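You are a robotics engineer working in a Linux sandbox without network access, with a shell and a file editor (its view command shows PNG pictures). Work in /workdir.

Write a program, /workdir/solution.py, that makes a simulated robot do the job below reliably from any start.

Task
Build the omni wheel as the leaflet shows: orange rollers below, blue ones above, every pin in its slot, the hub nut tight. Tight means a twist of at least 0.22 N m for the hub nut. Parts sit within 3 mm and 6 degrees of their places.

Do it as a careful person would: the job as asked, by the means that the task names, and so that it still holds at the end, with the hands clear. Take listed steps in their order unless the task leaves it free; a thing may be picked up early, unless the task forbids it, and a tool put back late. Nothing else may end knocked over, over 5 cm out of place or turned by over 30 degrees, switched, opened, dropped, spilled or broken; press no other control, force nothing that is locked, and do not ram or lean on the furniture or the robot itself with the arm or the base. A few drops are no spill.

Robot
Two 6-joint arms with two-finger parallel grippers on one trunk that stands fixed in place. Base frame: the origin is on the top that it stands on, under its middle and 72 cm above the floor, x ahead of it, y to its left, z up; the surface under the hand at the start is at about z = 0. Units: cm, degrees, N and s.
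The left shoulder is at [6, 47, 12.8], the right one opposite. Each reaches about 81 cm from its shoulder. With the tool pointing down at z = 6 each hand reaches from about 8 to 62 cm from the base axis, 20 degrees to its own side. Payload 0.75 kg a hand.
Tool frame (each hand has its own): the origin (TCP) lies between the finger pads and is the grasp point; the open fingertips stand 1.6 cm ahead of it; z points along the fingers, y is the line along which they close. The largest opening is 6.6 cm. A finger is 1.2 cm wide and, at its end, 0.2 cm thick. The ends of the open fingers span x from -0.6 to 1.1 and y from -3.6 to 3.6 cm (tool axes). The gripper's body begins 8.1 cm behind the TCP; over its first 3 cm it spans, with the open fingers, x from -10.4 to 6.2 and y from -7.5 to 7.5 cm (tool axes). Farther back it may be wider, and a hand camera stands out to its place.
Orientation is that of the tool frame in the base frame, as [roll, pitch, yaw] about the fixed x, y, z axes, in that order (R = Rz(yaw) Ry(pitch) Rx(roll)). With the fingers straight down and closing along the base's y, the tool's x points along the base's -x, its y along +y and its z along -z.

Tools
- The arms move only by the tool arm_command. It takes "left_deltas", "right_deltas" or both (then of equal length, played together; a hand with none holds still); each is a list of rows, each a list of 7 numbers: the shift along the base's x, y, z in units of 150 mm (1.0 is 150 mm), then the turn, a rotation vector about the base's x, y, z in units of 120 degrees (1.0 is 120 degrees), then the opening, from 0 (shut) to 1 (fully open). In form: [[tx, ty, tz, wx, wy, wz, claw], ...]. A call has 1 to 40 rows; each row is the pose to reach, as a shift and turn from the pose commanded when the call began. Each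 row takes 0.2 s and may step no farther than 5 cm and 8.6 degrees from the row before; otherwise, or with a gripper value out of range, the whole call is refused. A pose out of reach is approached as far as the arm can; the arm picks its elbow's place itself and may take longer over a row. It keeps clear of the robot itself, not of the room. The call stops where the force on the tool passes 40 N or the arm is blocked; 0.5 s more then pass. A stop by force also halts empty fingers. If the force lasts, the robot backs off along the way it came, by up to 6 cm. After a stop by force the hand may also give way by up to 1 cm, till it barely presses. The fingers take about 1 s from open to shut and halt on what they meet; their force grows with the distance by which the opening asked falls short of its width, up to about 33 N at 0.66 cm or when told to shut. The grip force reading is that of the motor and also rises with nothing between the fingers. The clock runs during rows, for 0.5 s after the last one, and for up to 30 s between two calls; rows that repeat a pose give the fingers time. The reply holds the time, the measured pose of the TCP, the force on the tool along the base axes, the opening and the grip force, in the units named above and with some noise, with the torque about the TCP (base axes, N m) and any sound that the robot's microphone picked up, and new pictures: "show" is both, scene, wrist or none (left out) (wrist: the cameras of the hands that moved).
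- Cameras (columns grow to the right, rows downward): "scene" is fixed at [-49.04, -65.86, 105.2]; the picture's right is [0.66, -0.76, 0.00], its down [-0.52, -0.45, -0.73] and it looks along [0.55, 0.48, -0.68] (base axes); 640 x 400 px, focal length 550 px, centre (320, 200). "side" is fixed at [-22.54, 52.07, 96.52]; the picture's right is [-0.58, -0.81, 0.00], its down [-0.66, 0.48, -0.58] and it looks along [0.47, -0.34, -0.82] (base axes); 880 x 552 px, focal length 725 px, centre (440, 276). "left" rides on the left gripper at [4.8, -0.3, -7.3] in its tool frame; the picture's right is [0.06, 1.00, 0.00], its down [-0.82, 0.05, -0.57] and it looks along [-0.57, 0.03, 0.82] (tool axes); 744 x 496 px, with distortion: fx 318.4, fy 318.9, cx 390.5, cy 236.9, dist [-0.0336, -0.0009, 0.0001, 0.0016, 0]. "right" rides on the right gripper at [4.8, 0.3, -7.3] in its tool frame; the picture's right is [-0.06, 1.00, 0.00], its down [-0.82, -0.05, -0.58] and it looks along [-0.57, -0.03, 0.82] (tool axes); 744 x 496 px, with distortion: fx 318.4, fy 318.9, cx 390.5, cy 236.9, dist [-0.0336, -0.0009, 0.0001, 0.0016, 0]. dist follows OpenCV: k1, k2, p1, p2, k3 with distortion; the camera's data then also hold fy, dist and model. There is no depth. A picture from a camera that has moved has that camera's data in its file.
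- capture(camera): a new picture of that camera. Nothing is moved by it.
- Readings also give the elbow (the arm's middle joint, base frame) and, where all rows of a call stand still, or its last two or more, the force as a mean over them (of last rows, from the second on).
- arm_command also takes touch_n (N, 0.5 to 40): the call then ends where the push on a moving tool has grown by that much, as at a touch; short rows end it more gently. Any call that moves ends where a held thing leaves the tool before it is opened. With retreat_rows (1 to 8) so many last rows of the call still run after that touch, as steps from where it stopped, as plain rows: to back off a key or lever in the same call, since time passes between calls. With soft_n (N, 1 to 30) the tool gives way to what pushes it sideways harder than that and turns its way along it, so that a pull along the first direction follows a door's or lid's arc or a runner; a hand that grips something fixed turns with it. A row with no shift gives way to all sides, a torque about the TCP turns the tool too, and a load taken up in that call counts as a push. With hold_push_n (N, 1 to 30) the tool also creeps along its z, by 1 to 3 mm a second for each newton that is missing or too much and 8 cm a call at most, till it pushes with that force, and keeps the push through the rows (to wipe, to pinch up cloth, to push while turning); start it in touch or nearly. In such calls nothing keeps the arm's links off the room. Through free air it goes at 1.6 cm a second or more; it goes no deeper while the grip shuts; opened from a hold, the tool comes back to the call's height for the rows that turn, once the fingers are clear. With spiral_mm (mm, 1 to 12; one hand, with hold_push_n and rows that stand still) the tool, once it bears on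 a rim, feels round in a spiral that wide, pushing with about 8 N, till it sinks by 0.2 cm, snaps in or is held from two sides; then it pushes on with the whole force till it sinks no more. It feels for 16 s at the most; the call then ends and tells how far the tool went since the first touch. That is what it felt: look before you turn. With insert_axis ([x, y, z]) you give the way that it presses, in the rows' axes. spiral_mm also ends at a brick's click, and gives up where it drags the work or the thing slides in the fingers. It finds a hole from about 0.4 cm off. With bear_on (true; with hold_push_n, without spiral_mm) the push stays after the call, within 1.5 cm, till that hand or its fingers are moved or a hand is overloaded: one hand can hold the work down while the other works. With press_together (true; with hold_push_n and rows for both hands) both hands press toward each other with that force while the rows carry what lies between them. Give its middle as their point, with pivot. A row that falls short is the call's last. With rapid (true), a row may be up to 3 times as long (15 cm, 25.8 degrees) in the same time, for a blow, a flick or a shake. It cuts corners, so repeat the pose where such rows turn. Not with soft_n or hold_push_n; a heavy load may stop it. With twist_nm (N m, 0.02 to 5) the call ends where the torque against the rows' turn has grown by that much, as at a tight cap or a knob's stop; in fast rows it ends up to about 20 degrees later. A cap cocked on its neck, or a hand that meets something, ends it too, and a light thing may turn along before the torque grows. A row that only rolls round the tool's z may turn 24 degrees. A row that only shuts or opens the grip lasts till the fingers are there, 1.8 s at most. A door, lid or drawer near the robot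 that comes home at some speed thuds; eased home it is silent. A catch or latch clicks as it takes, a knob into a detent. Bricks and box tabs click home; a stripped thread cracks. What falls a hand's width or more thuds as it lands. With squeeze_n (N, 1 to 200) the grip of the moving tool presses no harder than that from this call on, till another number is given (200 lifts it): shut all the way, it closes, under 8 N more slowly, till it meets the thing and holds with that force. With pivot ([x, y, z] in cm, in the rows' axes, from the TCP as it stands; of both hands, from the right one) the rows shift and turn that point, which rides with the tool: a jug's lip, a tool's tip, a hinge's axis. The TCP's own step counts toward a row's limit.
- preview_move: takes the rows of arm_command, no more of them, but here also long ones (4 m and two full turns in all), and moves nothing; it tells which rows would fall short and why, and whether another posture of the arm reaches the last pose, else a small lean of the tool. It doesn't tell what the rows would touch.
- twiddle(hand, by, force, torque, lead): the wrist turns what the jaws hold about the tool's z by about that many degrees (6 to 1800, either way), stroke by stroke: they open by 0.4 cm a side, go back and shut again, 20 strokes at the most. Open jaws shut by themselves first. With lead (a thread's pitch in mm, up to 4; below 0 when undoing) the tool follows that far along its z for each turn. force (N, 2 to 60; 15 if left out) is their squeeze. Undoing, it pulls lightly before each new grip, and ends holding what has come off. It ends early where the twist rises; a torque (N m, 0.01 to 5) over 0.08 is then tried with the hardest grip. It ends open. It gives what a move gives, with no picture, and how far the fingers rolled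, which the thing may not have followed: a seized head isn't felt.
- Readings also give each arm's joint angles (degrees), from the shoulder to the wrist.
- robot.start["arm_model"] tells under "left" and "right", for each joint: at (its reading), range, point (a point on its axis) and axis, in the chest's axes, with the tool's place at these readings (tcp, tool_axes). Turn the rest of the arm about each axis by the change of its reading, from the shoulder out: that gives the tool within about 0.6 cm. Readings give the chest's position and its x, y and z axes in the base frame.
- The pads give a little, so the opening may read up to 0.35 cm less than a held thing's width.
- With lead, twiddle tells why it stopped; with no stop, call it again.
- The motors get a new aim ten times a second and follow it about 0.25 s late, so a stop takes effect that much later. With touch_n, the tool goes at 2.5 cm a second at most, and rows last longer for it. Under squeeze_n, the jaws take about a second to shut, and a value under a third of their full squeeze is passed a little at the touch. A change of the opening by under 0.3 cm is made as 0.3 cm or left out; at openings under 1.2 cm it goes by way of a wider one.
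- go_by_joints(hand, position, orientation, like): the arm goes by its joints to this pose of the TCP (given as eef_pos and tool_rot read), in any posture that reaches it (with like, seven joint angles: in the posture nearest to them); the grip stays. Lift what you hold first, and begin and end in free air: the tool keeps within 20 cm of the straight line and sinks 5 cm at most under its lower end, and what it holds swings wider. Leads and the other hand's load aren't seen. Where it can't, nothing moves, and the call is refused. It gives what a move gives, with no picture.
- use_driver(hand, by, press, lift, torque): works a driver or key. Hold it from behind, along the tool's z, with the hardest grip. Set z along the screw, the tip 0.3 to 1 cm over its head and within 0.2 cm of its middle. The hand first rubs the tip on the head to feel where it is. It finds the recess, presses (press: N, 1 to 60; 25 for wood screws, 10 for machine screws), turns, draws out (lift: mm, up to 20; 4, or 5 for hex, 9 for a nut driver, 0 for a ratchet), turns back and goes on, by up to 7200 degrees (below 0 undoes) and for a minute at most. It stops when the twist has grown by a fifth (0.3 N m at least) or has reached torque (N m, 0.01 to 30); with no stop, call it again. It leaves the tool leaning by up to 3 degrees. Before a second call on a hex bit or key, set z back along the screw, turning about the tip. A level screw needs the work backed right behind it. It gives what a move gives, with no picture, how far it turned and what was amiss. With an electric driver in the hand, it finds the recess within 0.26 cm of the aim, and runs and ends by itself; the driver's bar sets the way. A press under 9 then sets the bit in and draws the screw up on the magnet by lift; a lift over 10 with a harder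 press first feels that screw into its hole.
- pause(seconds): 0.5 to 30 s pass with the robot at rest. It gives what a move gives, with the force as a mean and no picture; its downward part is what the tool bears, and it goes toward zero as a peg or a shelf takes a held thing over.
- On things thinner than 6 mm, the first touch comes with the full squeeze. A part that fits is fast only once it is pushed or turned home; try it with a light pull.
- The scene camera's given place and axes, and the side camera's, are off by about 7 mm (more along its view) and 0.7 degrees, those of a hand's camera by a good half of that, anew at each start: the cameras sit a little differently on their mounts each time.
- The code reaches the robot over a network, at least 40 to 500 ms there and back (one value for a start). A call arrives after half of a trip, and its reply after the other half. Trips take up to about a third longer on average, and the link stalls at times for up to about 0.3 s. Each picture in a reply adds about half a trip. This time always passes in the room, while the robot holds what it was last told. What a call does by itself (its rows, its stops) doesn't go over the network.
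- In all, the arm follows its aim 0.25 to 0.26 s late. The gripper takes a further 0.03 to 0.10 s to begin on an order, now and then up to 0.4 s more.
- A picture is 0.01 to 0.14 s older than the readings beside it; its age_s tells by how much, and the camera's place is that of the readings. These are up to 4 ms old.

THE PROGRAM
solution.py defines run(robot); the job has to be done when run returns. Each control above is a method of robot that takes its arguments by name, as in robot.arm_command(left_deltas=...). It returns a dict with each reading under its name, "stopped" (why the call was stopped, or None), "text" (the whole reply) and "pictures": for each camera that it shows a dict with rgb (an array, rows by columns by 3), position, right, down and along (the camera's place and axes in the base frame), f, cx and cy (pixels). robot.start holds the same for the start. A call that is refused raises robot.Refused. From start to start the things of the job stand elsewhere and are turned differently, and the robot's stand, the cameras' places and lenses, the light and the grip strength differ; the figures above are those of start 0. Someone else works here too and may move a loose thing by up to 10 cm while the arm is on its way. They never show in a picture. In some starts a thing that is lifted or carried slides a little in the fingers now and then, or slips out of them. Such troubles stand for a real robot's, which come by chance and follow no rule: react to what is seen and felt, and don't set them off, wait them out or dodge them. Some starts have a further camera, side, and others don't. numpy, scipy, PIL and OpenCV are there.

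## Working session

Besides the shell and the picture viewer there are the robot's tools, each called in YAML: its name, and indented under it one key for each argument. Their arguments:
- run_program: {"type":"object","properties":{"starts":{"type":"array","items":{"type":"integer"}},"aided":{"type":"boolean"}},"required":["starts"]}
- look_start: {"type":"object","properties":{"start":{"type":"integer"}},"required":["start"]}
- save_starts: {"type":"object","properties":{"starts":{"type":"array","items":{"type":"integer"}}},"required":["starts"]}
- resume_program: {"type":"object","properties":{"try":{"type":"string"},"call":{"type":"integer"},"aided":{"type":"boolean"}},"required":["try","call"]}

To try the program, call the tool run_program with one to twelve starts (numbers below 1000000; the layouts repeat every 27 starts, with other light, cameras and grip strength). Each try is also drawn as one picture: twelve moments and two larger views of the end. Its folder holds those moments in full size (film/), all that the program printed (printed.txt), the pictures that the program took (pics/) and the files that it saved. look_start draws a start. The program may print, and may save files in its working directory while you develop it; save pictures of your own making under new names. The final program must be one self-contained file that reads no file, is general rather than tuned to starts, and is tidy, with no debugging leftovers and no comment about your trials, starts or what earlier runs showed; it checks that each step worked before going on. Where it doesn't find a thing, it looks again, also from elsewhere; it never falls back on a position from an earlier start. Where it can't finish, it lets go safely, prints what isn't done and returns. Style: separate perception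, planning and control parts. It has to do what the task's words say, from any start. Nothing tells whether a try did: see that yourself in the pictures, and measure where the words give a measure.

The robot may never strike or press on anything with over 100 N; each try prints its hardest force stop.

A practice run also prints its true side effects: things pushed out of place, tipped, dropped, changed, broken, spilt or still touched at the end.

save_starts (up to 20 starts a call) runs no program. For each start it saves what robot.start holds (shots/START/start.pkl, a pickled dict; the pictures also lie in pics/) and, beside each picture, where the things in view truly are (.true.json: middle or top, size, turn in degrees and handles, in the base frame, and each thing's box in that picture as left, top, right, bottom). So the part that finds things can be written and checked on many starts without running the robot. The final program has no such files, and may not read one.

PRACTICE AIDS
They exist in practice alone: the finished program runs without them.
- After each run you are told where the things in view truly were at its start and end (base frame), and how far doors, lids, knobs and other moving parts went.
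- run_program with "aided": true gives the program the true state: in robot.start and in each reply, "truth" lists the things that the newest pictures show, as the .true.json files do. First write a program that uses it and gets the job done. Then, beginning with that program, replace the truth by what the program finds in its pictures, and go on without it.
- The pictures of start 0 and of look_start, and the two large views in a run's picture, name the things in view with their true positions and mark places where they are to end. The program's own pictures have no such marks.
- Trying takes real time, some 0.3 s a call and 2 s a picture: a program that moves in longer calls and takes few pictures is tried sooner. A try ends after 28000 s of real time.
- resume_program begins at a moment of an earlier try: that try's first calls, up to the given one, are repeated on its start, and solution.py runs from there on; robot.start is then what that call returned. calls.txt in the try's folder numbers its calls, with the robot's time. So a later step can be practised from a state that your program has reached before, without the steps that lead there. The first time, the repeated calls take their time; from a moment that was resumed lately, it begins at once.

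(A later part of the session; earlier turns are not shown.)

```bash
cd /workdir && cat src/55_grasp.py
```

```text
# ============================================================================
# Planning, part 2: viewpoints, holds and who carries what
# ============================================================================

def looking(eye, target, camera_side):
    """Tool pose that has the camera at the eye and the target in the part of its picture that the fingers leave free."""
    z = unit(np.subtract(target, eye, dtype=float))
    x = unit(camera_side - z * np.dot(camera_side, z))
    return pose(np.c_[x, np.cross(z, x), z], eye) @ turn("y", 13) @ shift(-4.8, 0, 7.3)


def viewpoint(planner, arm, target, height, bearing=0.0, offset=(0.0, 0.0), load=None):
    """Joint angles for a look at a point, or None.

    The eye is at the height over the point, and at the offset from it (toward the shoulder, and across); the bearing turns the hand.
    """
    inward = unit((arm.shoulder - target) * (1, 1, 0))
    across = np.cross((0, 0, np.sign(arm.shoulder[1])), inward)
    for pull in range(0, 30, 2):
        for ahead in (0, 4, 8, -4):
            eye = target + inward * (offset[0] + pull) + across * offset[1] + (ahead, 0, height)
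            turned = apply(turn("z", bearing * np.sign(arm.shoulder[1]) * (1 - pull / 50)), inward)
            q = arm.joints(looking(eye, target, turned))
            if q is not None and strain(q) < 3 and planner.clearance(arm, q, FULL_OPENING, load) > 2.5:
                return q
    return None


def strain(q):
    """Grows as joints near their ends, where a move could no longer be corrected."""
    room = np.minimum(q - JOINT_LOW, JOINT_HIGH - q)
    return float(np.sum(np.clip(1 - room / (10, 10, 30, 15, 12, 25), 0, 1) ** 2) * 8) + (100 if room.min() < 2.5 else 0)


LOOK_BACK, LIFT = 3.5, 3.0   # how far the hand backs off from a part to look at it, and lifts it
SPARE_TO_TAKE, SPARE_TO_LEAVE = 1.2, 0.7   # how much wider than a part the fingers open
LEANS = (0, 10, -10, 19, -19, 27, -27)


@dataclass
class Hold:
    """A way to hold a part."""
    T: np.ndarray        # the part's pose in the tool frame
    width: float
    cost: float
    fits: bool           # whether the part can go into the wheel from this hold
    bold: bool = False   # whether the fingers open only a little, lean far and may graze things

    def opening(self, spare=SPARE_TO_TAKE):
        return min(self.width + (0.6 if self.bold else spare), FULL_OPENING)


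def holds(kind, leans=LEANS):
    def hold(lean, depth, yaw, height, width, cost=0.0, fits=True, x=0.33):
        T = shift(x, 0, 1.62 - depth) @ turn("y", 180 + lean) @ turn("z", yaw) @ shift(0, 0, -height)
        return Hold(T, width, cost + (lean / 15) ** 2, fits)

    if kind in ROLLERS:
        return ([hold(lean, 0.55, 0, 0, 2 * ROLLER_RADIUS) for lean in leans]
                + [hold(lean, 0.5, 90, 0, 2 * PIN_END, 6, False) for lean in leans])
    if kind == MIDDLE:
        return [hold(lean, 0.55, 90, 3.55, BOSS_WIDTH) for lean in leans]
    if kind == COVER:
        return [hold(lean, 0.55, 0, 1.78 + abs(lean) / 150, 2 * RING_RADIUS) for lean in leans]
    if kind == HUB:
        return [hold(lean, 0.7, 0, STUD_TOP - 0.4, 1.0) for lean in leans]
    return [hold(lean, 0.6, 0, 0.95, 2 * NUT_RADIUS, fits=lean == 0, x=0.33 if lean else 0.0) for lean in leans]


def bold_holds(kind):
    """Less sure holds for a part that lies awkwardly: also shallower, or off the middle of a roller's body."""
    return [Hold(shift(0, 0, shallower) @ hold.T @ shift(along, 0, 0), hold.width,
                 hold.cost + 2 + 20 * shallower ** 2 + 2 * abs(along), False, True)
            for hold in holds(kind, (*LEANS, 34, -34))
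            for shallower, along in (itertools.product((0, 0.3, 0.55), (0, 0.9, -0.9))
                                     if kind in ROLLERS and hold.fits else ((0, 0), (0.25, 0)))]


def symmetries(kind, most_roll=30):
    """Turns of a part that leave it as it is."""
    if kind in ROLLERS:
        return [turn("z", flip) @ turn("x", roll) for flip in (0, 180) for roll in range(-most_roll, most_roll + 1, 5)]
    return [turn("z", yaw) for yaw in range(0, 360, 15 if kind == NUT else 60)]


@dataclass
class Stance:
    """The tool's pose at a part's place."""
    T: np.ndarray
    cost: float


NO_WAY = 1e3
HANDY_SPOT = np.array([26.0, 0.0])   # both hands reach it well


def backed(T, distance):
    return T @ shift(0, 0, -distance)


def best_stance(planner, arm, part, hold, spare, lift, near=None):
    """How the arm best has the part at its place in this hold, with the fingers opened by spare; None if it can't.

    The tool must be able to back off along itself, and to rise by the lift. A stance near a given one
    is preferred, and may then graze things.
    """
    options, (most_roll, most_tilt) = [], (40, 46) if hold.bold else (30, 37)
    for turned in symmetries(part.kind, most_roll):
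        T = part.T @ turned @ inv(hold.T)
        q = arm.joints(T) if T[2, 2] < 0 and tilt(T) < most_tilt else None
        if q is not None:
            change = 0 if near is None else norm(rotvec(inv(near) @ T)) / 5
            options.append((strain(q) + (tilt(T) / 15) ** 2 + abs(q[5]) / 200 + change, T, q))
    best, least = Stance(None, 45.0), -0.25 if near is not None else -0.15 if hold.bold else 0.1
    opening = hold.opening(spare)
    for cost, T, q in sorted(options, key=lambda option: option[0]):
        ways = [(q, opening), *[(arm.joints(backed(T, d)), opening) for d in (1.5, LOOK_BACK)],
                *[(arm.joints(raised(T, h)), hold.width) for h in (lift / 2, lift)]]
        if cost >= best.cost:
            break
        if any(way is None for way, _ in ways):
            continue
        cost += max(strain(way) for way, _ in ways) / 2
        room = 0.6
        for way, width in ways:
            if cost + 30 * (0.6 - room) ** 2 < best.cost and room > least:
                room = planner.clearance(arm, way, width, ignore=[part], limit=room)
        cost += 30 * (0.6 - room) ** 2
        if room > least and cost < best.cost:
            best = Stance(T, cost)
    return best if best.T is not None else None


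@dataclass
class Seat:
    """A part's place on a plate of the wheel."""
    kind: str
    plate: Thing
    offset: np.ndarray

    @property
    def entry(self):
        """Height from which the part is lowered."""
        return {MIDDLE: 6.7, COVER: 4.1, NUT: 2.0}.get(self.kind, 1.65)

    @property
    def part(self):
        return Thing(self.kind, self.plate.T @ self.offset)

    def error(self, T):
        """Shift and turn of a part at T from this place, in the place's axes, by the nearest symmetry."""
        E = inv(self.part.T) @ T
        if self.kind in ROLLERS:
            axis = E[:3, 0] * np.sign(E[0, 0])
            return np.r_[E[:3, 3], 0, -math.degrees(math.asin(axis[2])), heading(axis)]
        yaw = heading(E[:3, 0])
        return np.r_[E[:3, 3], rotvec(E @ turn("z", -yaw))[:2], 0 if self.kind == NUT else wrap(yaw, 60)]


def seats(plate, kind):
    if kind in ROLLERS:
        phase, top = (0, HUB_TOP) if kind == ORANGE else (30, MIDDLE_TOP)
        return [Seat(kind, plate, turn("z", phase + 60 * k) @ shift(SLOT_RADIUS, 0, top - SLOT_DEPTH) @ turn("z", 90))
                for k in range(6)]
    return [Seat(kind, plate, shift(0, 0, {MIDDLE: HUB_TOP, COVER: MIDDLE_TOP, NUT: COVER_TOP}[kind]))]


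def free_seats(scene, kind):
    return [seat for seat in seats(scene.top, kind) if all(apart(seat.part.T, thing.T) > 2 for thing in scene.fitted(kind))]


@dataclass
class Carry:
    """One arm takes a part to its seat or, without a seat, to a spot from which it can go on."""
    part: Thing
    arm: Arm
    hold: Hold
    cost: float
    seat: Seat = None
    spot: np.ndarray = None


def ways_to_hold(planner, kind, holds_of=holds):
    return [(arm, hold) for arm in planner.arms for hold in holds_of(kind)]


def stance_costs(planner, part, ways, spare=SPARE_TO_TAKE, lift=LIFT, fitting=False):
    """How awkward the part's place is for each arm and hold."""
    stances = [best_stance(planner, arm, part, hold, spare, lift) if hold.fits or not fitting else None for arm, hold in ways]
    return np.array([stance.cost if stance else NO_WAY for stance in stances])


def taking_costs(planner, part, ways, failed=()):
    """How awkward it is to take the part in each way; ways like those of failed carries count as worse."""
    here = [carry for carry in failed if carry.part.kind == part.kind and apart(carry.part.T, part.T) < 3]
    return stance_costs(planner, part, ways) + [
        hold.cost + sum(3 if np.allclose(carry.hold.T, hold.T) else 1 for carry in here if carry.arm is arm) for arm, hold in ways]


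def seat_costs(planner, seats, ways):
    return np.array([stance_costs(planner, seat.part, ways, SPARE_TO_LEAVE, seat.entry + 0.5, True) for seat in seats])


def plan_carry(planner, parts, seats, failed=(), bold=False):
    """The next carry that gets one of the parts to a seat or nearer to it (without seats, aside); None if there is none."""
    ways = ways_to_hold(planner, parts[0].kind)
    if bold:
        further = ways_to_hold(planner, parts[0].kind, bold_holds)
        ways += [further[k] for k in taking_costs(planner, parts[0], further, failed).argsort()[:8]]
    taking = np.array([taking_costs(planner, part, ways, failed) for part in parts])
    fitting = seat_costs(planner, seats, ways) if seats else np.zeros((1, len(ways)))
    direct = taking[:, None] + fitting[None] + NO_WAY * (not seats)
    i, j = min(zip(*linear_sum_assignment(np.minimum(direct.min(2), 30))), key=lambda pair: direct[pair].min())
    k = direct[i, j].argmin()
    best = Carry(parts[i], *ways[k], direct[i, j, k], seat=seats[j]) if direct[i, j, k] < NO_WAY else None
    if best and best.cost < 14 or taking.min() >= NO_WAY:
        return best
    i = taking.min(1).argmin() if best is None else i
    for spot in free_spots(planner, parts[i])[:40]:
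        leaving = stance_costs(planner, parts[i].at(spot), ways)
        first, second = taking[i] + leaving, leaving + fitting.min(0) + [hold.cost for _, hold in ways]
        cost = first.min() + second.min() + 8
        if cost < (best.cost if best else NO_WAY):
            best = Carry(parts[i], *ways[first.argmin()], cost, spot=spot)
        if second.min() < fitting.min() + 4 and first.min() < taking[i].min() + 3:
            break
    return best


def plan_shift(planner, kind):
    """A carry that moves the wheel if the hands can hardly get at a free seat for the kind; else None."""
    scene = planner.scene
    hub, top = scene.wheel[0], scene.top.T

    def worst():
        return seat_costs(planner, free_seats(scene, kind), ways_to_hold(planner, kind)).min(1).max()

    best, least = None, worst() - 4
    if least < 7:
        return None
    ways = ways_to_hold(planner, HUB)
    taking = taking_costs(planner, hub, ways)
    start, way = hub.T, HANDY_SPOT - hub.T[:2, 3]
    for distance in np.arange(0, min(norm(way) + 1, 16), 2.0):
        moved = shift(*(distance * unit(way)), 0) @ start
        rim = apply(moved, ring(RIM_RADIUS, 1.0, 24))
        if distance and any(thing.shape.distances(apply(inv(thing.T), rim)).min() < 1.5 for thing in scene.others(*scene.wheel)):
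            break
        for yaw in (0, 20, -20):
            scene.move_wheel(moved @ turn("z", yaw) @ inv(start) @ top)
            both = taking + stance_costs(planner, hub, ways)
            cost = max(worst(), both.min() / 2) + distance / 3
            if cost < least:
                best, least = Carry(hub, *ways[both.argmin()], cost, spot=hub.T), cost
        scene.move_wheel(top)
        if least < 5 + distance / 3:
            break
    return best


def free_spots(planner, part, around=HANDY_SPOT, spacing=3.0):
    """Poses in which the part could lie clear of everything, the nearest to a point first."""
    reach = np.linalg.norm(part.shape.corners[:, :2], axis=1).max()
    points = np.array([(x, y, 1.0) for x in np.arange(8, 50, spacing) for y in np.arange(-57, 58, spacing)])
    for thing in planner.fixtures + planner.scene.others(part):
        spare = 4.0 if thing in planner.scene.wheel else 1.8
        points = points[thing.shape.distances(apply(inv(thing.T), points)) > reach + spare]
    height = SURFACE + (ROLLER_RADIUS if part.kind in ROLLERS else 0.0)
    points = sorted(points, key=lambda p: norm(p[:2] - around))
    return [shift(x, y, height) @ turn("z", yaw) for x, y, _ in points for yaw in ((90, 0) if part.kind in ROLLERS else (0,))]


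def upright(arm, point, spin=0.0):
    """Joint angles that have the tool at the point, straight down, with the wrist at that spin."""
    q = arm.joints(shift(point) @ turn("z", heading(point - arm.shoulder)) @ DOWN)
    return None if q is None else np.r_[q[:5], spin]


def spin_range(planner, arm, q):
    """Between which angles the wrist can spin from q without meeting anything but the wheel."""
    def is_clear(spin):
        return planner.clearance(arm, np.r_[q[:5], spin], FULL_OPENING, ignore=planner.scene.wheel) > 0.8

    return [[q[5], *itertools.takewhile(is_clear, np.linspace(q[5], end, 20))][-1] for end in (-155, 155)]
```

```bash
cd /workdir && cat src/70_crew.py
```

```text
# ============================================================================
# Control, part 2: both hands at the table; looking round, taking and putting down
# ============================================================================

# Points of the table's left half to look at, with the eye's place (the right half is its mirror image).
SURVEY = [((9, 24), (16, 26)), ((28, 20), (22, 23)), ((48, 21), (27, 24))]
FURTHER = [((30, 3), (27, 10)), ((12, 7), (19, 12)), ((30, 50), (26, 44)), ((55, 38), (35, 38)), ((46, 6), (32, 14)),
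           ((20, 30), (26, 32)), ((38, 28), (33, 30))]
HUB_LOOKS = [(-80, (9, 6)), (60, (12, -4)), (0, (3, 9)), (150, (7, 2))]
WHEEL_LOOKS = [(22, 0, (5, 0)), (28, -60, (8, 6)), (34, 50, (10, -4))]


class Crew:
    def __init__(self, robot):
        self.hands = []
        for side in ("left", "right"):
            shoulder = np.add(robot.start["chest position"], robot.start["arm_model"][side]["point"][1])
            tool = chain(shift(shoulder), read_joints(robot.start, side, shift(shoulder)))[6]
            self.hands.append(Hand(robot, Arm(side, shoulder, inv(tool) @ View(robot.start["pictures"][side]).T)))
        self.scene, self.chance = Scene(), np.random.default_rng(0)
        self.planner = Planner([hand.arm for hand in self.hands], self.scene)

    def hand_of(self, arm):
        return next(hand for hand in self.hands if hand.arm is arm)

    def hands_near(self, thing):
        return sorted(self.hands, key=lambda hand: norm(hand.arm.shoulder - thing.T[:3, 3]))

    def nearer_hand(self):
        return self.hands_near(self.scene.top)[0]

    def travel(self, hand, goal, opening=None):
        """Goes to the joint angles by a clear way, with the other hand out of it."""
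        for other in self.hands:
            if other is not hand:
                self.park(other)
        self.go(hand, goal, opening)

    def go(self, hand, goal, opening=None):
        for tolerance in (0.7, 0.9, 1.3):
            path = self.planner.route(hand.arm, hand.q, reachable(goal), max(opening or 0, hand.opening), hand.load)
            if path is None:
                raise Setback("there is no clear way")
            hand.claw = hand.claw if opening is None else min(opening / FULL_OPENING, 1.0)
            went = hand.follow(path, 2.5 if hand.load else 4.0)
            dbg('  go', hand.side, len(path), went, hand.T[:3, 3], 'miss', hand.T[:3, 3] - hand.arm.tool(goal)[:3, 3], hand.reply['stopped'])  #DBG
            if went and hand.misses(goal) < tolerance:
                return
        raise Setback("the arm didn't get where it was sent")

    def park(self, hand):
        T = shift(26, hand.arm.shoulder[1], 22) @ turn("z", 180 * round(hand.q[5] / 400)) @ DOWN
        if apart(hand.T, T) > 8:
            self.go(hand, hand.arm.joints(T))

    # ---- looking ----

    def look_from(self, hand, q):
        """A picture from these joint angles, or None if the hand can't get there."""
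        try:
            self.travel(hand, q, None if hand.load else FULL_OPENING)
        except Missing:
            raise
        except Setback:
            return None
        return hand.look()

    def look_at(self, hand, target, height, bearing=0.0, offset=(0.0, 0.0)):
        return self.look_from(hand, viewpoint(self.planner, hand.arm, target, height, bearing, offset, hand.load))

    def overview(self, hand, target, eye):
        T = looking((*mirrored(hand.arm, eye), 41), (*mirrored(hand.arm, target), 0), np.array([-1.0, 0, 0]))
        return self.look_from(hand, hand.arm.joints(T))

    def survey(self):
        """Calibrates both arms on the hub and finds everything on the table."""
        scene, views, mounts = self.scene, [], []
        for hand in self.hands:
            own = [view for spot in SURVEY if (view := self.overview(hand, *spot))]
            mount = next((m for view in own if (m := find_mount(view)) is not None), hand.arm.given_mount)
            hand.arm.correct(np.r_[np.zeros(12), to_vector(inv(hand.arm.given_mount) @ mount)])
            views, mounts = views + own, mounts + [mount]
        for view in views:
            view.place()
        ahead = [view for view in views if view.eye[0] > 22]
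        scene.note_leaflet(ahead)
        for view, kind in itertools.product(views, (HUB, COVER, MIDDLE)):
            scene.note(view, kind)
        self.search(HUB)
        if scene.missing(HUB):
            raise Setback("the hub isn't to be seen")
        close = [view for hand in self.hands[::-1] for look in HUB_LOOKS
                 if (view := self.look_at(hand, scene.loose(HUB)[0].T[:3, 3], 25, *look))]
        calibrate_on_parts(scene, views + close, self.planner.arms, mounts)
        scene.wheel = scene.loose(HUB)
        scene.note_leaflet(ahead)
        for kind, view in itertools.product((*ROLLERS, NUT), views + close):
            scene.note(view, kind)
        for view in views:
            scene.note(view, RACK)
        for kind in STOCK:
            self.search(kind)
        dbg_scene(self, views + close)  #DBG

    def search(self, kind, near=None, looks=None, fallen=False):
        """Looks round, beginning near a point, until no part of the kind is missing or the looks are used up."""
        spots = [(hand, *spot) for spots in (FURTHER, SURVEY) for hand in self.hands for spot in spots if not hand.load]
        if near is not None:
            spots.sort(key=lambda spot: norm(mirrored(spot[0].arm, spot[1]) - near[:2]))
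        for hand, target, eye in spots[:looks]:
            if self.scene.missing(kind) <= 0:
                return
            if view := self.overview(hand, target, eye + self.chance.uniform(-2.5, 2.5, 2)):
                dbg('  search', kind, hand.side, target)  #DBG
                for other in STOCK:
                    if other == kind or other in SMALL:
                        self.scene.note(view, other)
                if fallen:
                    self.scene.note_fallen(view, kind, mirrored(hand.arm, target))
                dbg_scene(self, [view])  #DBG

    def find_wheel(self, hand):
        """Looks at the wheel from above, wherever it has got to."""
        for look in WHEEL_LOOKS:
            if view := self.look_at(hand, self.scene.top.T[:3, 3], *look):
                load = [hand.load.at(view.tool @ hand.load.T)] if hand.load else []
                if self.scene.refit_wheel(view, load, 200) or self.scene.refind_wheel(view, load):
                    return view
        raise Setback("the wheel isn't to be seen")

    def inspect(self, part):
        """Measures a part from as close as a hand gets, each time from another side; returns the view."""
        for height, hand in itertools.product((14, 18, 24), self.hands_near(part)):
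            if view := self.look_at(hand, part.T[:3, 3], height, self.chance.uniform(-50, 50), (3, 0)):
                if not self.scene.refit(view, part):
                    raise Missing(f"the {part.kind} isn't where it was", part)
                return view
        raise Setback(f"no hand gets near the {part.kind}")

    # ---- taking and putting down ----

    def reach_for(self, hand, part, hold):
        """Looks at a part from close by and puts the open fingers round it; returns the tool pose that was aimed at."""
        def stance(near=None):
            found = best_stance(self.planner, hand.arm, part, hold, SPARE_TO_TAKE, LIFT, near)
            if found is None:
                raise Setback(f"the {part.kind} can't be taken as planned")
            return found.T

        T = stance()
        for _ in range(4):
            self.travel(hand, hand.arm.joints(backed(T, LOOK_BACK)), hold.opening())
            view = hand.look()
            if not (self.scene.refit_wheel(view) if part in self.scene.wheel else self.scene.refit(view, part)):
                raise Missing(f"the {part.kind} isn't where it was", part)
            before, T = T, stance(T)
            if norm(T[:3, 3] - before[:3, 3]) < 1.2 and norm(rotvec(inv(before) @ T)) < 12:
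                break
        hand.settle(backed(T, 2.2), 0.15)
        hand.move(T, pace=0.7)
        dbg('  at grip', to_vector(inv(T) @ hand.T), 'tilt', tilt(T))  #DBG
        return T

    def grip(self, hand, part, hold):
        T = self.reach_for(hand, part, hold)
        if norm(hand.T[:3, 3] - T[:3, 3]) < 0.45:
            hand.set_fingers(0)
        dbg('  gripped', hand.opening, hand.reply[hand.side + '_grasp_force'])  #DBG
        if not -0.45 < hand.opening - hold.width < 0.25:
            self.let_go(hand, hold.opening())
            raise Setback(f"the fingers didn't get hold of the {part.kind}")
        in_tool = inv(hand.T) @ T @ hold.T
        in_tool[1, 3] = 0.0
        return in_tool

    def take(self, hand, part, hold):
        hand.load = part.at(self.grip(hand, part, hold))
        self.scene.things.remove(part)
        on_stud = part.kind not in ROLLERS and apart(part.T, self.scene.top.T) < RIM_RADIUS
        hand.glide(raised(hand.T, max(LIFT, on_stud * (STUD_TOP + 0.8 - part.T[2, 3]))), 1.5)

    def let_go(self, hand, opening):
        """Opens the fingers and backs off along them."""
        hand.load = None
        hand.relax(opening)
        T = hand.T
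        hand.move(*[backed(T, d) for d in (1.5, 2.5, LOOK_BACK) if hand.arm.joints(backed(T, d)) is not None], pace=1.5)

    def put_down(self, hand, spots):
        """Lays the load on the table, on the first of the spots that the hand can get to."""
        refit_load(hand.look(), hand.load)
        for spot in spots:
            part = hand.load.at(spot)
            stance = best_stance(self.planner, hand.arm, part, held(hand), SPARE_TO_TAKE, LIFT)
            if stance and stance.cost < 12:
                self.travel(hand, hand.arm.joints(raised(stance.T, LIFT)))
                hand.glide(raised(stance.T, -0.4), 0.7)
                self.let_go(hand, hand.opening + SPARE_TO_TAKE)
                self.scene.things.append(part)
                return
        raise Setback("there is no room to put a part down")


def mirrored(arm, point):
    """A point of the table's left half, or its mirror image for the right arm."""
    return np.multiply(point, (1, np.sign(arm.shoulder[1])))


def held(hand):
    return Hold(hand.load.T, hand.opening + 0.1, 0.0, True)
```

```bash
cd /workdir && cat src/80_build.py src/82_nut.py src/85_job.py src/90_main.py
```

```text
# ============================================================================
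# Control, part 3: fitting parts to the wheel
# ============================================================================

PRESS = 0.5   # the soft arm is aimed this far beyond a seat, to push with a few newtons
# Heights over its seat that a part has to get down to in turn: onto the hexagon or the stud that guides it, and home.
GATES = {MIDDLE: (3.3, 0.0), COVER: (0.93, 0.0), NUT: (0.75,)}


class Fitter(Crew):
    # ---- checking ----

    def lies_right(self, view, part, seat):
        """Measures a part at its seat, and enters it as fitted or as loose."""
        scene = self.scene
        seen = scene.refit(view, part)
        error = seat.error(part.T)
        dbg('  RESULT', seen, error)  #DBG
        if seat.kind in ROLLERS:
            right = seen and pin_miss(error) < 0.33 and error[2] < 0.6
        elif seat.kind == NUT:
            right = seen and norm(error[:2]) < 0.6 and error[2] < 1.2
        else:
            right = seen and error[2] < 0.25 and norm(error[3:5]) < 2 and abs(error[5]) < 6
        scene.wheel = [thing for thing in scene.wheel if thing is not part]
        if right:
            if seat.kind in PLATES:
                scene.move_wheel(shift(part.T[:3, 3] - seat.part.T[:3, 3]) @ scene.top.T)
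            part.T = raised(seat.part.T, error[2] if seat.kind == NUT else 0.0)
            scene.wheel.append(part)
        elif not seen:
            scene.things.remove(part)
        return right

    def lies_in_a_seat(self, view, part):
        return self.lies_right(view, part, min(seats(self.scene.top, part.kind), key=lambda seat: apart(seat.part.T, part.T)))

    def rollers_lie_right(self, view):
        """Checks the rollers that no plate covers yet."""
        kind = {HUB: ORANGE, MIDDLE: BLUE}.get(self.scene.top.kind)
        return all([self.lies_in_a_seat(view, roller) for roller in self.scene.fitted(kind)])

    def review_wheel(self, kind):
        """Looks for parts of the kind that have fallen onto the wheel, into their places or not."""
        scene, hand = self.scene, self.nearer_hand()
        for look in WHEEL_LOOKS:
            if view := self.look_at(hand, scene.top.T[:3, 3], *look):
                if kind in SMALL and (scene.refit_wheel(view) or scene.refind_wheel(view)):
                    self.rollers_lie_right(view)
                scene.note_fallen(view, kind, scene.top.T[:3, 3])
                if scene.missing(kind) <= 0:
                    return

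    def measure(self, hand, least=100):
        """Measures the load and the wheel in one picture; False if the wheel doesn't show where it was."""
        view = hand.look()
        if not refit_load(view, hand.load):
            raise Setback(f"the {hand.load.kind} doesn't show in the fingers")
        return self.scene.refit_wheel(view, [hand.load.at(view.tool @ hand.load.T)], least)

    # ---- fitting ----

    def fit(self, hand, seat):
        """Puts the load into its seat and lets go of it."""
        T = self.size_up(hand, seat)
        if not (self.seat_roller if seat.kind in ROLLERS else self.seat_plate)(hand, seat, T):
            raise Setback(f"the {seat.kind} doesn't go into its place")
        part = seat.part
        if seat.kind == NUT:
            hand.spin(hand.q, spin_range(self.planner, hand.arm, hand.q)[1], 12, RUNNING_PUSH)
            part.T = raised(part.T, GATES[NUT][0])
        self.let_go(hand, hand.opening + 0.1 + SPARE_TO_LEAVE)
        self.scene.things.append(part)
        view = hand.look()
        if seat.kind not in PLATES:
            self.scene.refit_wheel(view)
        if not self.lies_right(view, part, seat):
            raise Setback(f"the {seat.kind} doesn't lie right")

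    def stance_at(self, hand, seat, near=None):
        stance = best_stance(self.planner, hand.arm, seat.part, held(hand), SPARE_TO_LEAVE, seat.entry + 0.5, near)
        if stance is None:
            raise Setback(f"the {seat.kind} can't be fitted as it is held")
        return stance.T

    def size_up(self, hand, seat):
        """Brings the load to where the camera sees the wheel past it; returns the tool's pose for the seat."""
        for _ in range(3):
            T = self.stance_at(hand, seat, hand.T)
            if seat.kind in PLATES:
                places = [shift(side * T[:3, 1] * (1, 1, 0)) @ raised(T, seat.entry + 1) for side in (14, -14, 11, -11)]
                places.sort(key=lambda place: norm(place[:3, 3] - hand.arm.shoulder))
            else:
                places = [raised(T, height) for height in (7, 5, 3.5, seat.entry + 0.5)]
            goals = [q for place in places if (q := hand.arm.joints(place)) is not None and strain(q) < 8]
            self.travel(hand, next((q for q in goals if self.planner.clearance(hand.arm, q, hand.opening, hand.load) > 0.3), None))
            if self.measure(hand):
                return self.stance_at(hand, seat, T)
            self.find_wheel(hand)
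        raise Setback("the wheel doesn't show")

    def hover(self, hand, seat, T):
        """Holds the load exactly over its seat; returns the tool's pose for the seat."""
        T = self.stance_at(hand, seat, T)
        for _ in range(4):
            hand.settle(raised(T, seat.entry))
            self.measure(hand, 1000 if seat.kind == MIDDLE else 100)
            T = self.stance_at(hand, seat, T)
            error = load_error(hand, seat)
            dbg('  hover error', error, 'tilt', tilt(T))  #DBG
            if norm(error[:2]) < 0.14 and norm(error[3:]) < 2.5:
                break
        return T

    @staticmethod
    def draw_out(hand, seat):
        hand.glide(raised(hand.T, max(seat.entry + 0.3 - load_error(hand, seat)[2], 0.3)))

    def seat_roller(self, hand, seat, T):
        """Presses a roller gently home; False unless both pins get into their slots.

        The arm yields away from its shoulder as it goes down, so the aim lies a little toward the shoulder,
        and then away from the wall on which an end of the roller has caught.
        """
        lead = 0.1 * unit(hand.arm.shoulder - T[:3, 3]) @ seat.part.T[:3, 0]
        for _ in range(5):
            T = self.hover(hand, replace(seat, offset=seat.offset @ shift(lead, 0, 0)), T)
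            before = load_error(hand, seat)
            hand.glide(raised(T, -PRESS), 0.6)
            self.measure(hand)
            error = load_error(hand, seat)
            dbg('  down error', error, 'lead', lead)  #DBG
            if error[2] < 0.5 and pin_miss(error) < 0.22:
                return True
            lead += 0.07 * np.clip(error[4] - before[4], -1, 1) * (error[2] > 0.6)
            self.draw_out(hand, seat)
        return False

    def seat_plate(self, hand, seat, T):
        """Lowers a plate or the nut over the hub's stud; False if it doesn't get down."""
        self.travel(hand, hand.arm.joints(raised(T, seat.entry + 0.5)))
        for _ in range(4):
            T = self.hover(hand, seat, T)
            if self.lower_plate(hand, seat, T):
                return True
            self.draw_out(hand, seat)
        return False

    def lower_plate(self, hand, seat, T):
        """Presses gently down, swaying where the load catches; False if it stays too high."""
        for gate in GATES[seat.kind]:
            aim = raised(T, gate - PRESS)
            for sway in (0, 0.15, 0.3):
                if sway:
                    hand.move(*swaying(aim, (aim @ hand.load.T)[:3, 3], sway), pace=0.7)
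                else:
                    hand.glide(aim, 0.6)
                height = load_error(hand, seat)[2]
                dbg('  gate', gate, sway, load_error(hand, seat))  #DBG
                if height < gate + 0.22:
                    break
            if height > gate + 0.35:
                return False
        return True

    def shift_wheel(self, hand, hold, spot):
        """Carries the wheel by its stud, just clear of the table, till the hub is on the spot."""
        hub = self.scene.wheel[0]
        self.grip(hand, hub, hold)
        motion = shift(*(spot[:2, 3] - hub.T[:2, 3]), 0) @ hub.T @ turn("z", heading((inv(hub.T) @ spot)[:3, 0])) @ inv(hub.T)
        start, end = hand.T, motion @ hand.T
        try:
            hand.move(raised(start, 1.3), *[raised(between(start, end, share), 1.3) for share in (0.33, 0.67, 1)],
                      raised(end, -0.1), pace=0.5)
            self.scene.move_wheel(motion @ self.scene.top.T)
        finally:
            self.let_go(hand, hold.opening())
        self.find_wheel(hand)


def load_error(hand, seat):
    return seat.error(hand.T @ hand.load.T)


def pin_miss(error):
    """How far to the side of its slot the worse pin of a roller is."""
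    return abs(error[1]) + 2.1 * abs(math.radians(error[5]))


def swaying(T, middle, size):
    """Poses round a pose, shifted sideways by the size and turned a little about the upright through a point."""
    return [shift(middle + (x * size, y * size, 0)) @ turn("z", 12 * size * twist) @ shift(-middle) @ T
            for x, y, twist in ((1, 0, 1), (0, 1, -1), (-1, 0, 1), (0, -1, -1), (0, 0, 0))]
# ============================================================================
# Control, part 4: screwing the nut down
# ============================================================================

NUT_HOLD = Hold(shift(0, 0, 2.3) @ DOWN, 2 * NUT_RADIUS, 0.0, True)   # high enough for the fingertips to clear the cover
# Under the running push the wheel slips on the table once the nut is down, which spares the thread.
RUNNING_PUSH = 3.0
PULLS = ((8.0, 2.5), (14.0, 3.0), (20.0, 3.4), (20.0, 3.4))   # push that holds the wheel, and degrees by which the wrist is wound up
SEATING_TWIST, TIGHT_TWIST = 0.15, 0.41   # N m as read, with the wrist's friction; the job asks for 0.22
MOST_TURNS = 11


class Tightener(Fitter):
    def tighten(self):
        """Turns the nut on the stud, stroke by stroke, until it sits on the cover and is tight."""
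        hand, nut = self.nearer_hand(), self.scene.fitted(NUT)[0]
        self.grip(hand, nut, NUT_HOLD)
        low, high = spin_range(self.planner, hand.arm, hand.q)
        try:
            for _ in range(math.ceil(360 * MOST_TURNS / max(high - low, 40))):
                if self.stroke(hand, high, nearly_down=self.nut_height(nut) < 0.25):
                    break
                self.grip_anew(hand, nut, low)
            else:
                raise Setback("the nut doesn't get tight")
        finally:
            self.let_go(hand, NUT_HOLD.opening())
        self.check_nut(self.find_wheel(hand), nut)
        if self.nut_height(nut) > 0.35:
            raise Setback("the nut is fast before it is down")

    def on_stud(self, hand, height, spin=0.0):
        return reachable(upright(hand.arm, np.r_[self.scene.top.T[:2, 3], height], spin))

    def nut_height(self, nut):
        return seats(self.scene.top, NUT)[0].error(nut.T)[2]

    def check_nut(self, view, nut):
        if not self.lies_right(view, nut, seats(self.scene.top, NUT)[0]):
            raise Setback("the nut isn't on the stud")

    def stroke(self, hand, end, nearly_down):
        """Turns the nut till the wrist is at the end or the wheel turns along; True if the nut is tight by then."""
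        for spin in np.linspace(hand.q[5], end, 2 + int((end - hand.q[5]) / (45 if nearly_down else 160)))[1:]:
            hand.spin(self.on_stud(hand, hand.T[2, 3] - 0.03), spin, 20, RUNNING_PUSH)
            dbg('  stroke', spin, hand.q[5], hand.twist, hand.opening, hand.T[2, 3])  #DBG
            if hand.opening < NUT_HOLD.width - 0.4:
                raise Missing("the nut has left the fingers", self.scene.top)
            if hand.twist > SEATING_TWIST or nearly_down and spin == end:
                borne = self.pull_tight(hand)
                if borne > 2 * SEATING_TWIST:
                    return borne > TIGHT_TWIST
        return False

    @staticmethod
    def pull_tight(hand):
        """Presses the wheel onto the table and winds the springy wrist up; returns the most twist that the nut has borne."""
        q, height, borne = hand.q, hand.T[2, 3], 0.0
        for push, windup in PULLS:
            hand.spin(q, hand.q[5] + windup, 1.0, push)
            dbg('  tight', push, hand.q[5] - q[5], hand.twist, hand.T[2, 3] - height)  #DBG
            if hand.twist < SEATING_TWIST or hand.T[2, 3] < height - 0.5:
                break
            if (borne := max(borne, hand.twist)) > TIGHT_TWIST:
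                break
        return borne

    def grip_anew(self, hand, nut, spin):
        """Opens the fingers, turns them back to the spin and shuts them on the nut where it now is."""
        hand.relax()
        hand.set_fingers(NUT_HOLD.width + 1.6)
        hand.spin(self.on_stud(hand, hand.T[2, 3]), spin, 22)
        view = hand.look()
        if not (self.scene.refit_wheel(view) or self.scene.refind_wheel(view)):
            raise Missing("the wheel isn't where it was", self.scene.top)
        self.check_nut(view, nut)
        T = hand.arm.tool(self.on_stud(hand, (nut.T @ inv(NUT_HOLD.T))[2, 3], hand.q[5]))
        if norm(T[:3, 3] - hand.T[:3, 3]) > 0.25:
            hand.settle(T, 0.15)
        hand.set_fingers(0)
        if abs(hand.opening - NUT_HOLD.width) > 0.4:
            raise Setback("the fingers didn't get hold of the nut")
# ============================================================================
# Control, part 5: the job, step by step
# ============================================================================

ORDER = (ORANGE, MIDDLE, BLUE, COVER, NUT)
PATIENCE = 12   # setbacks in a row, with the wheel getting no further


class Builder(Tightener):
    def __init__(self, robot):
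        super().__init__(robot)
        self.tight, self.failed = False, []

    def unfitted(self):
        return [kind for kind in ORDER if len(self.scene.fitted(kind)) < STOCK[kind]]

    def build(self):
        setback, furthest, tries = None, 0, 0
        while not self.tight:
            if len(self.scene.wheel) > furthest:
                furthest, tries, self.failed = len(self.scene.wheel), 0, []
            if (tries := tries + 1) > PATIENCE:
                raise setback or Setback("the work doesn't get any further")
            dbg_scene(self)  #DBG
            try:
                if setback:
                    self.recover(setback)
                setback = None
                self.step()
            except Setback as trouble:
                dbg('SETBACK', trouble.args[0])  #DBG
                setback = trouble

    def step(self):
        if not self.scene.wheel:
            self.survey()
        elif self.unfitted():
            self.add(self.unfitted()[0])
        else:
            self.tighten()
            self.tight = True

    def recover(self, setback):
        """Frees the hands, and looks for what has gone missing."""
        scene, lost = self.scene, setback.part if isinstance(setback, Missing) else None
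        if lost not in scene.wheel:
            scene.things = scene.others(lost)
        for hand in self.hands:
            if hand.load:
                self.put_down(hand, free_spots(self.planner, hand.load, hand.T[:2, 3]))
            elif hand.T[2, 3] < 14 and hand.arm.joints(raised(hand.T, LIFT)) is not None:
                hand.glide(raised(hand.T, LIFT), 1.5)
        if lost in scene.wheel:
            self.find_wheel(self.nearer_hand())
        elif lost and apart(lost.T, scene.top.T) > 15:
            self.search(lost.kind, lost.T[:3, 3], 3, fallen=True)
        for kind in self.unfitted()[:1] if scene.wheel else ():
            if scene.missing(kind) > 0:
                self.review_wheel(kind)
                self.search(kind, scene.top.T[:3, 3], 4, fallen=True)

    def plan(self, kind):
        """The next carry for a part of the kind, after clearing the wheel and shifting it where that is needed."""
        scene, planner = self.scene, self.planner
        for part in scene.astray():
            if part.kind == kind or len(self.failed) < 2:
                view = self.inspect(part)
                if part.kind == kind and (kind in PLATES or scene.refit_wheel(view)) and self.lies_in_a_seat(view, part):
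                    return None
                if part in scene.things and (carry := plan_carry(planner, [part], [], self.failed, bold=True)):
                    return carry
        if not scene.loose(kind):
            self.search(kind, fallen=True)
        if not scene.loose(kind):
            raise Setback(f"no {kind} is to be seen")
        if carry := plan_shift(planner, kind):
            dbg('SHIFT', carry.part.T[:3, 3], to_vector(inv(carry.part.T) @ carry.spot), carry.arm.side, carry.cost)  #DBG
            self.shift_wheel(self.hand_of(carry.arm), carry.hold, carry.spot)
        carry = plan_carry(planner, scene.loose(kind), free_seats(scene, kind), self.failed)
        if carry is None or carry.cost > 16:
            part = carry.part if carry else self.chance.choice(scene.loose(kind))
            self.inspect(part)
            carry = plan_carry(planner, [part], free_seats(scene, kind), self.failed, bold=True)
        if carry is None:
            raise Setback(f"no hand can take the {kind}")
        return carry

    def add(self, kind):
        """Carries a part of the kind to the wheel, or a stage of the way."""
        if (carry := self.plan(kind)) is None:
            return
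        dbg('CARRY', kind, carry.part.T[:3, 3], carry.arm.side, 'lean', f'{tilt(carry.hold.T):.0f}' + (f'B{carry.hold.cost:.0f}' if carry.hold.bold else ''), 'cost', carry.cost, 'seat' if carry.seat else carry.spot[:3, 3], carry.seat and carry.seat.part.T[:3, 3])  #DBG
        hand = self.hand_of(carry.arm)
        if carry.seat and kind in PLATES and not self.rollers_lie_right(self.find_wheel(hand)):
            raise Setback("a roller has left its slots")
        self.failed.append(carry)   # until the wheel gets further
        self.take(hand, carry.part, carry.hold)
        if carry.seat is None:
            self.put_down(hand, [carry.spot, *free_spots(self.planner, carry.part, carry.spot[:2, 3])])
        else:
            self.fit(hand, carry.seat)

    def withdraw(self):
        """Lays down whatever is still held, and takes the hands away."""
        for hand in sorted(self.hands, key=lambda hand: hand.T[2, 3]):
            with contextlib.suppress(Setback):
                if hand.load:
                    self.put_down(hand, free_spots(self.planner, hand.load, hand.T[:2, 3]))
            with contextlib.suppress(Setback):
                self.park(hand)
def run(robot):
    robot = Spy(robot)  #DBG
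    builder = Builder(robot)
    try:
        builder.build()
        print("Done: the wheel is built and its nut is tight.")
    except Setback as setback:
        left = [f"fitting the {kind}" for kind in builder.unfitted()] + ["tightening the nut"]
        print(f"Not done, as {setback}: {', '.join(left)}.")
    finally:
        builder.withdraw()
        dbg_end()  #DBG
```

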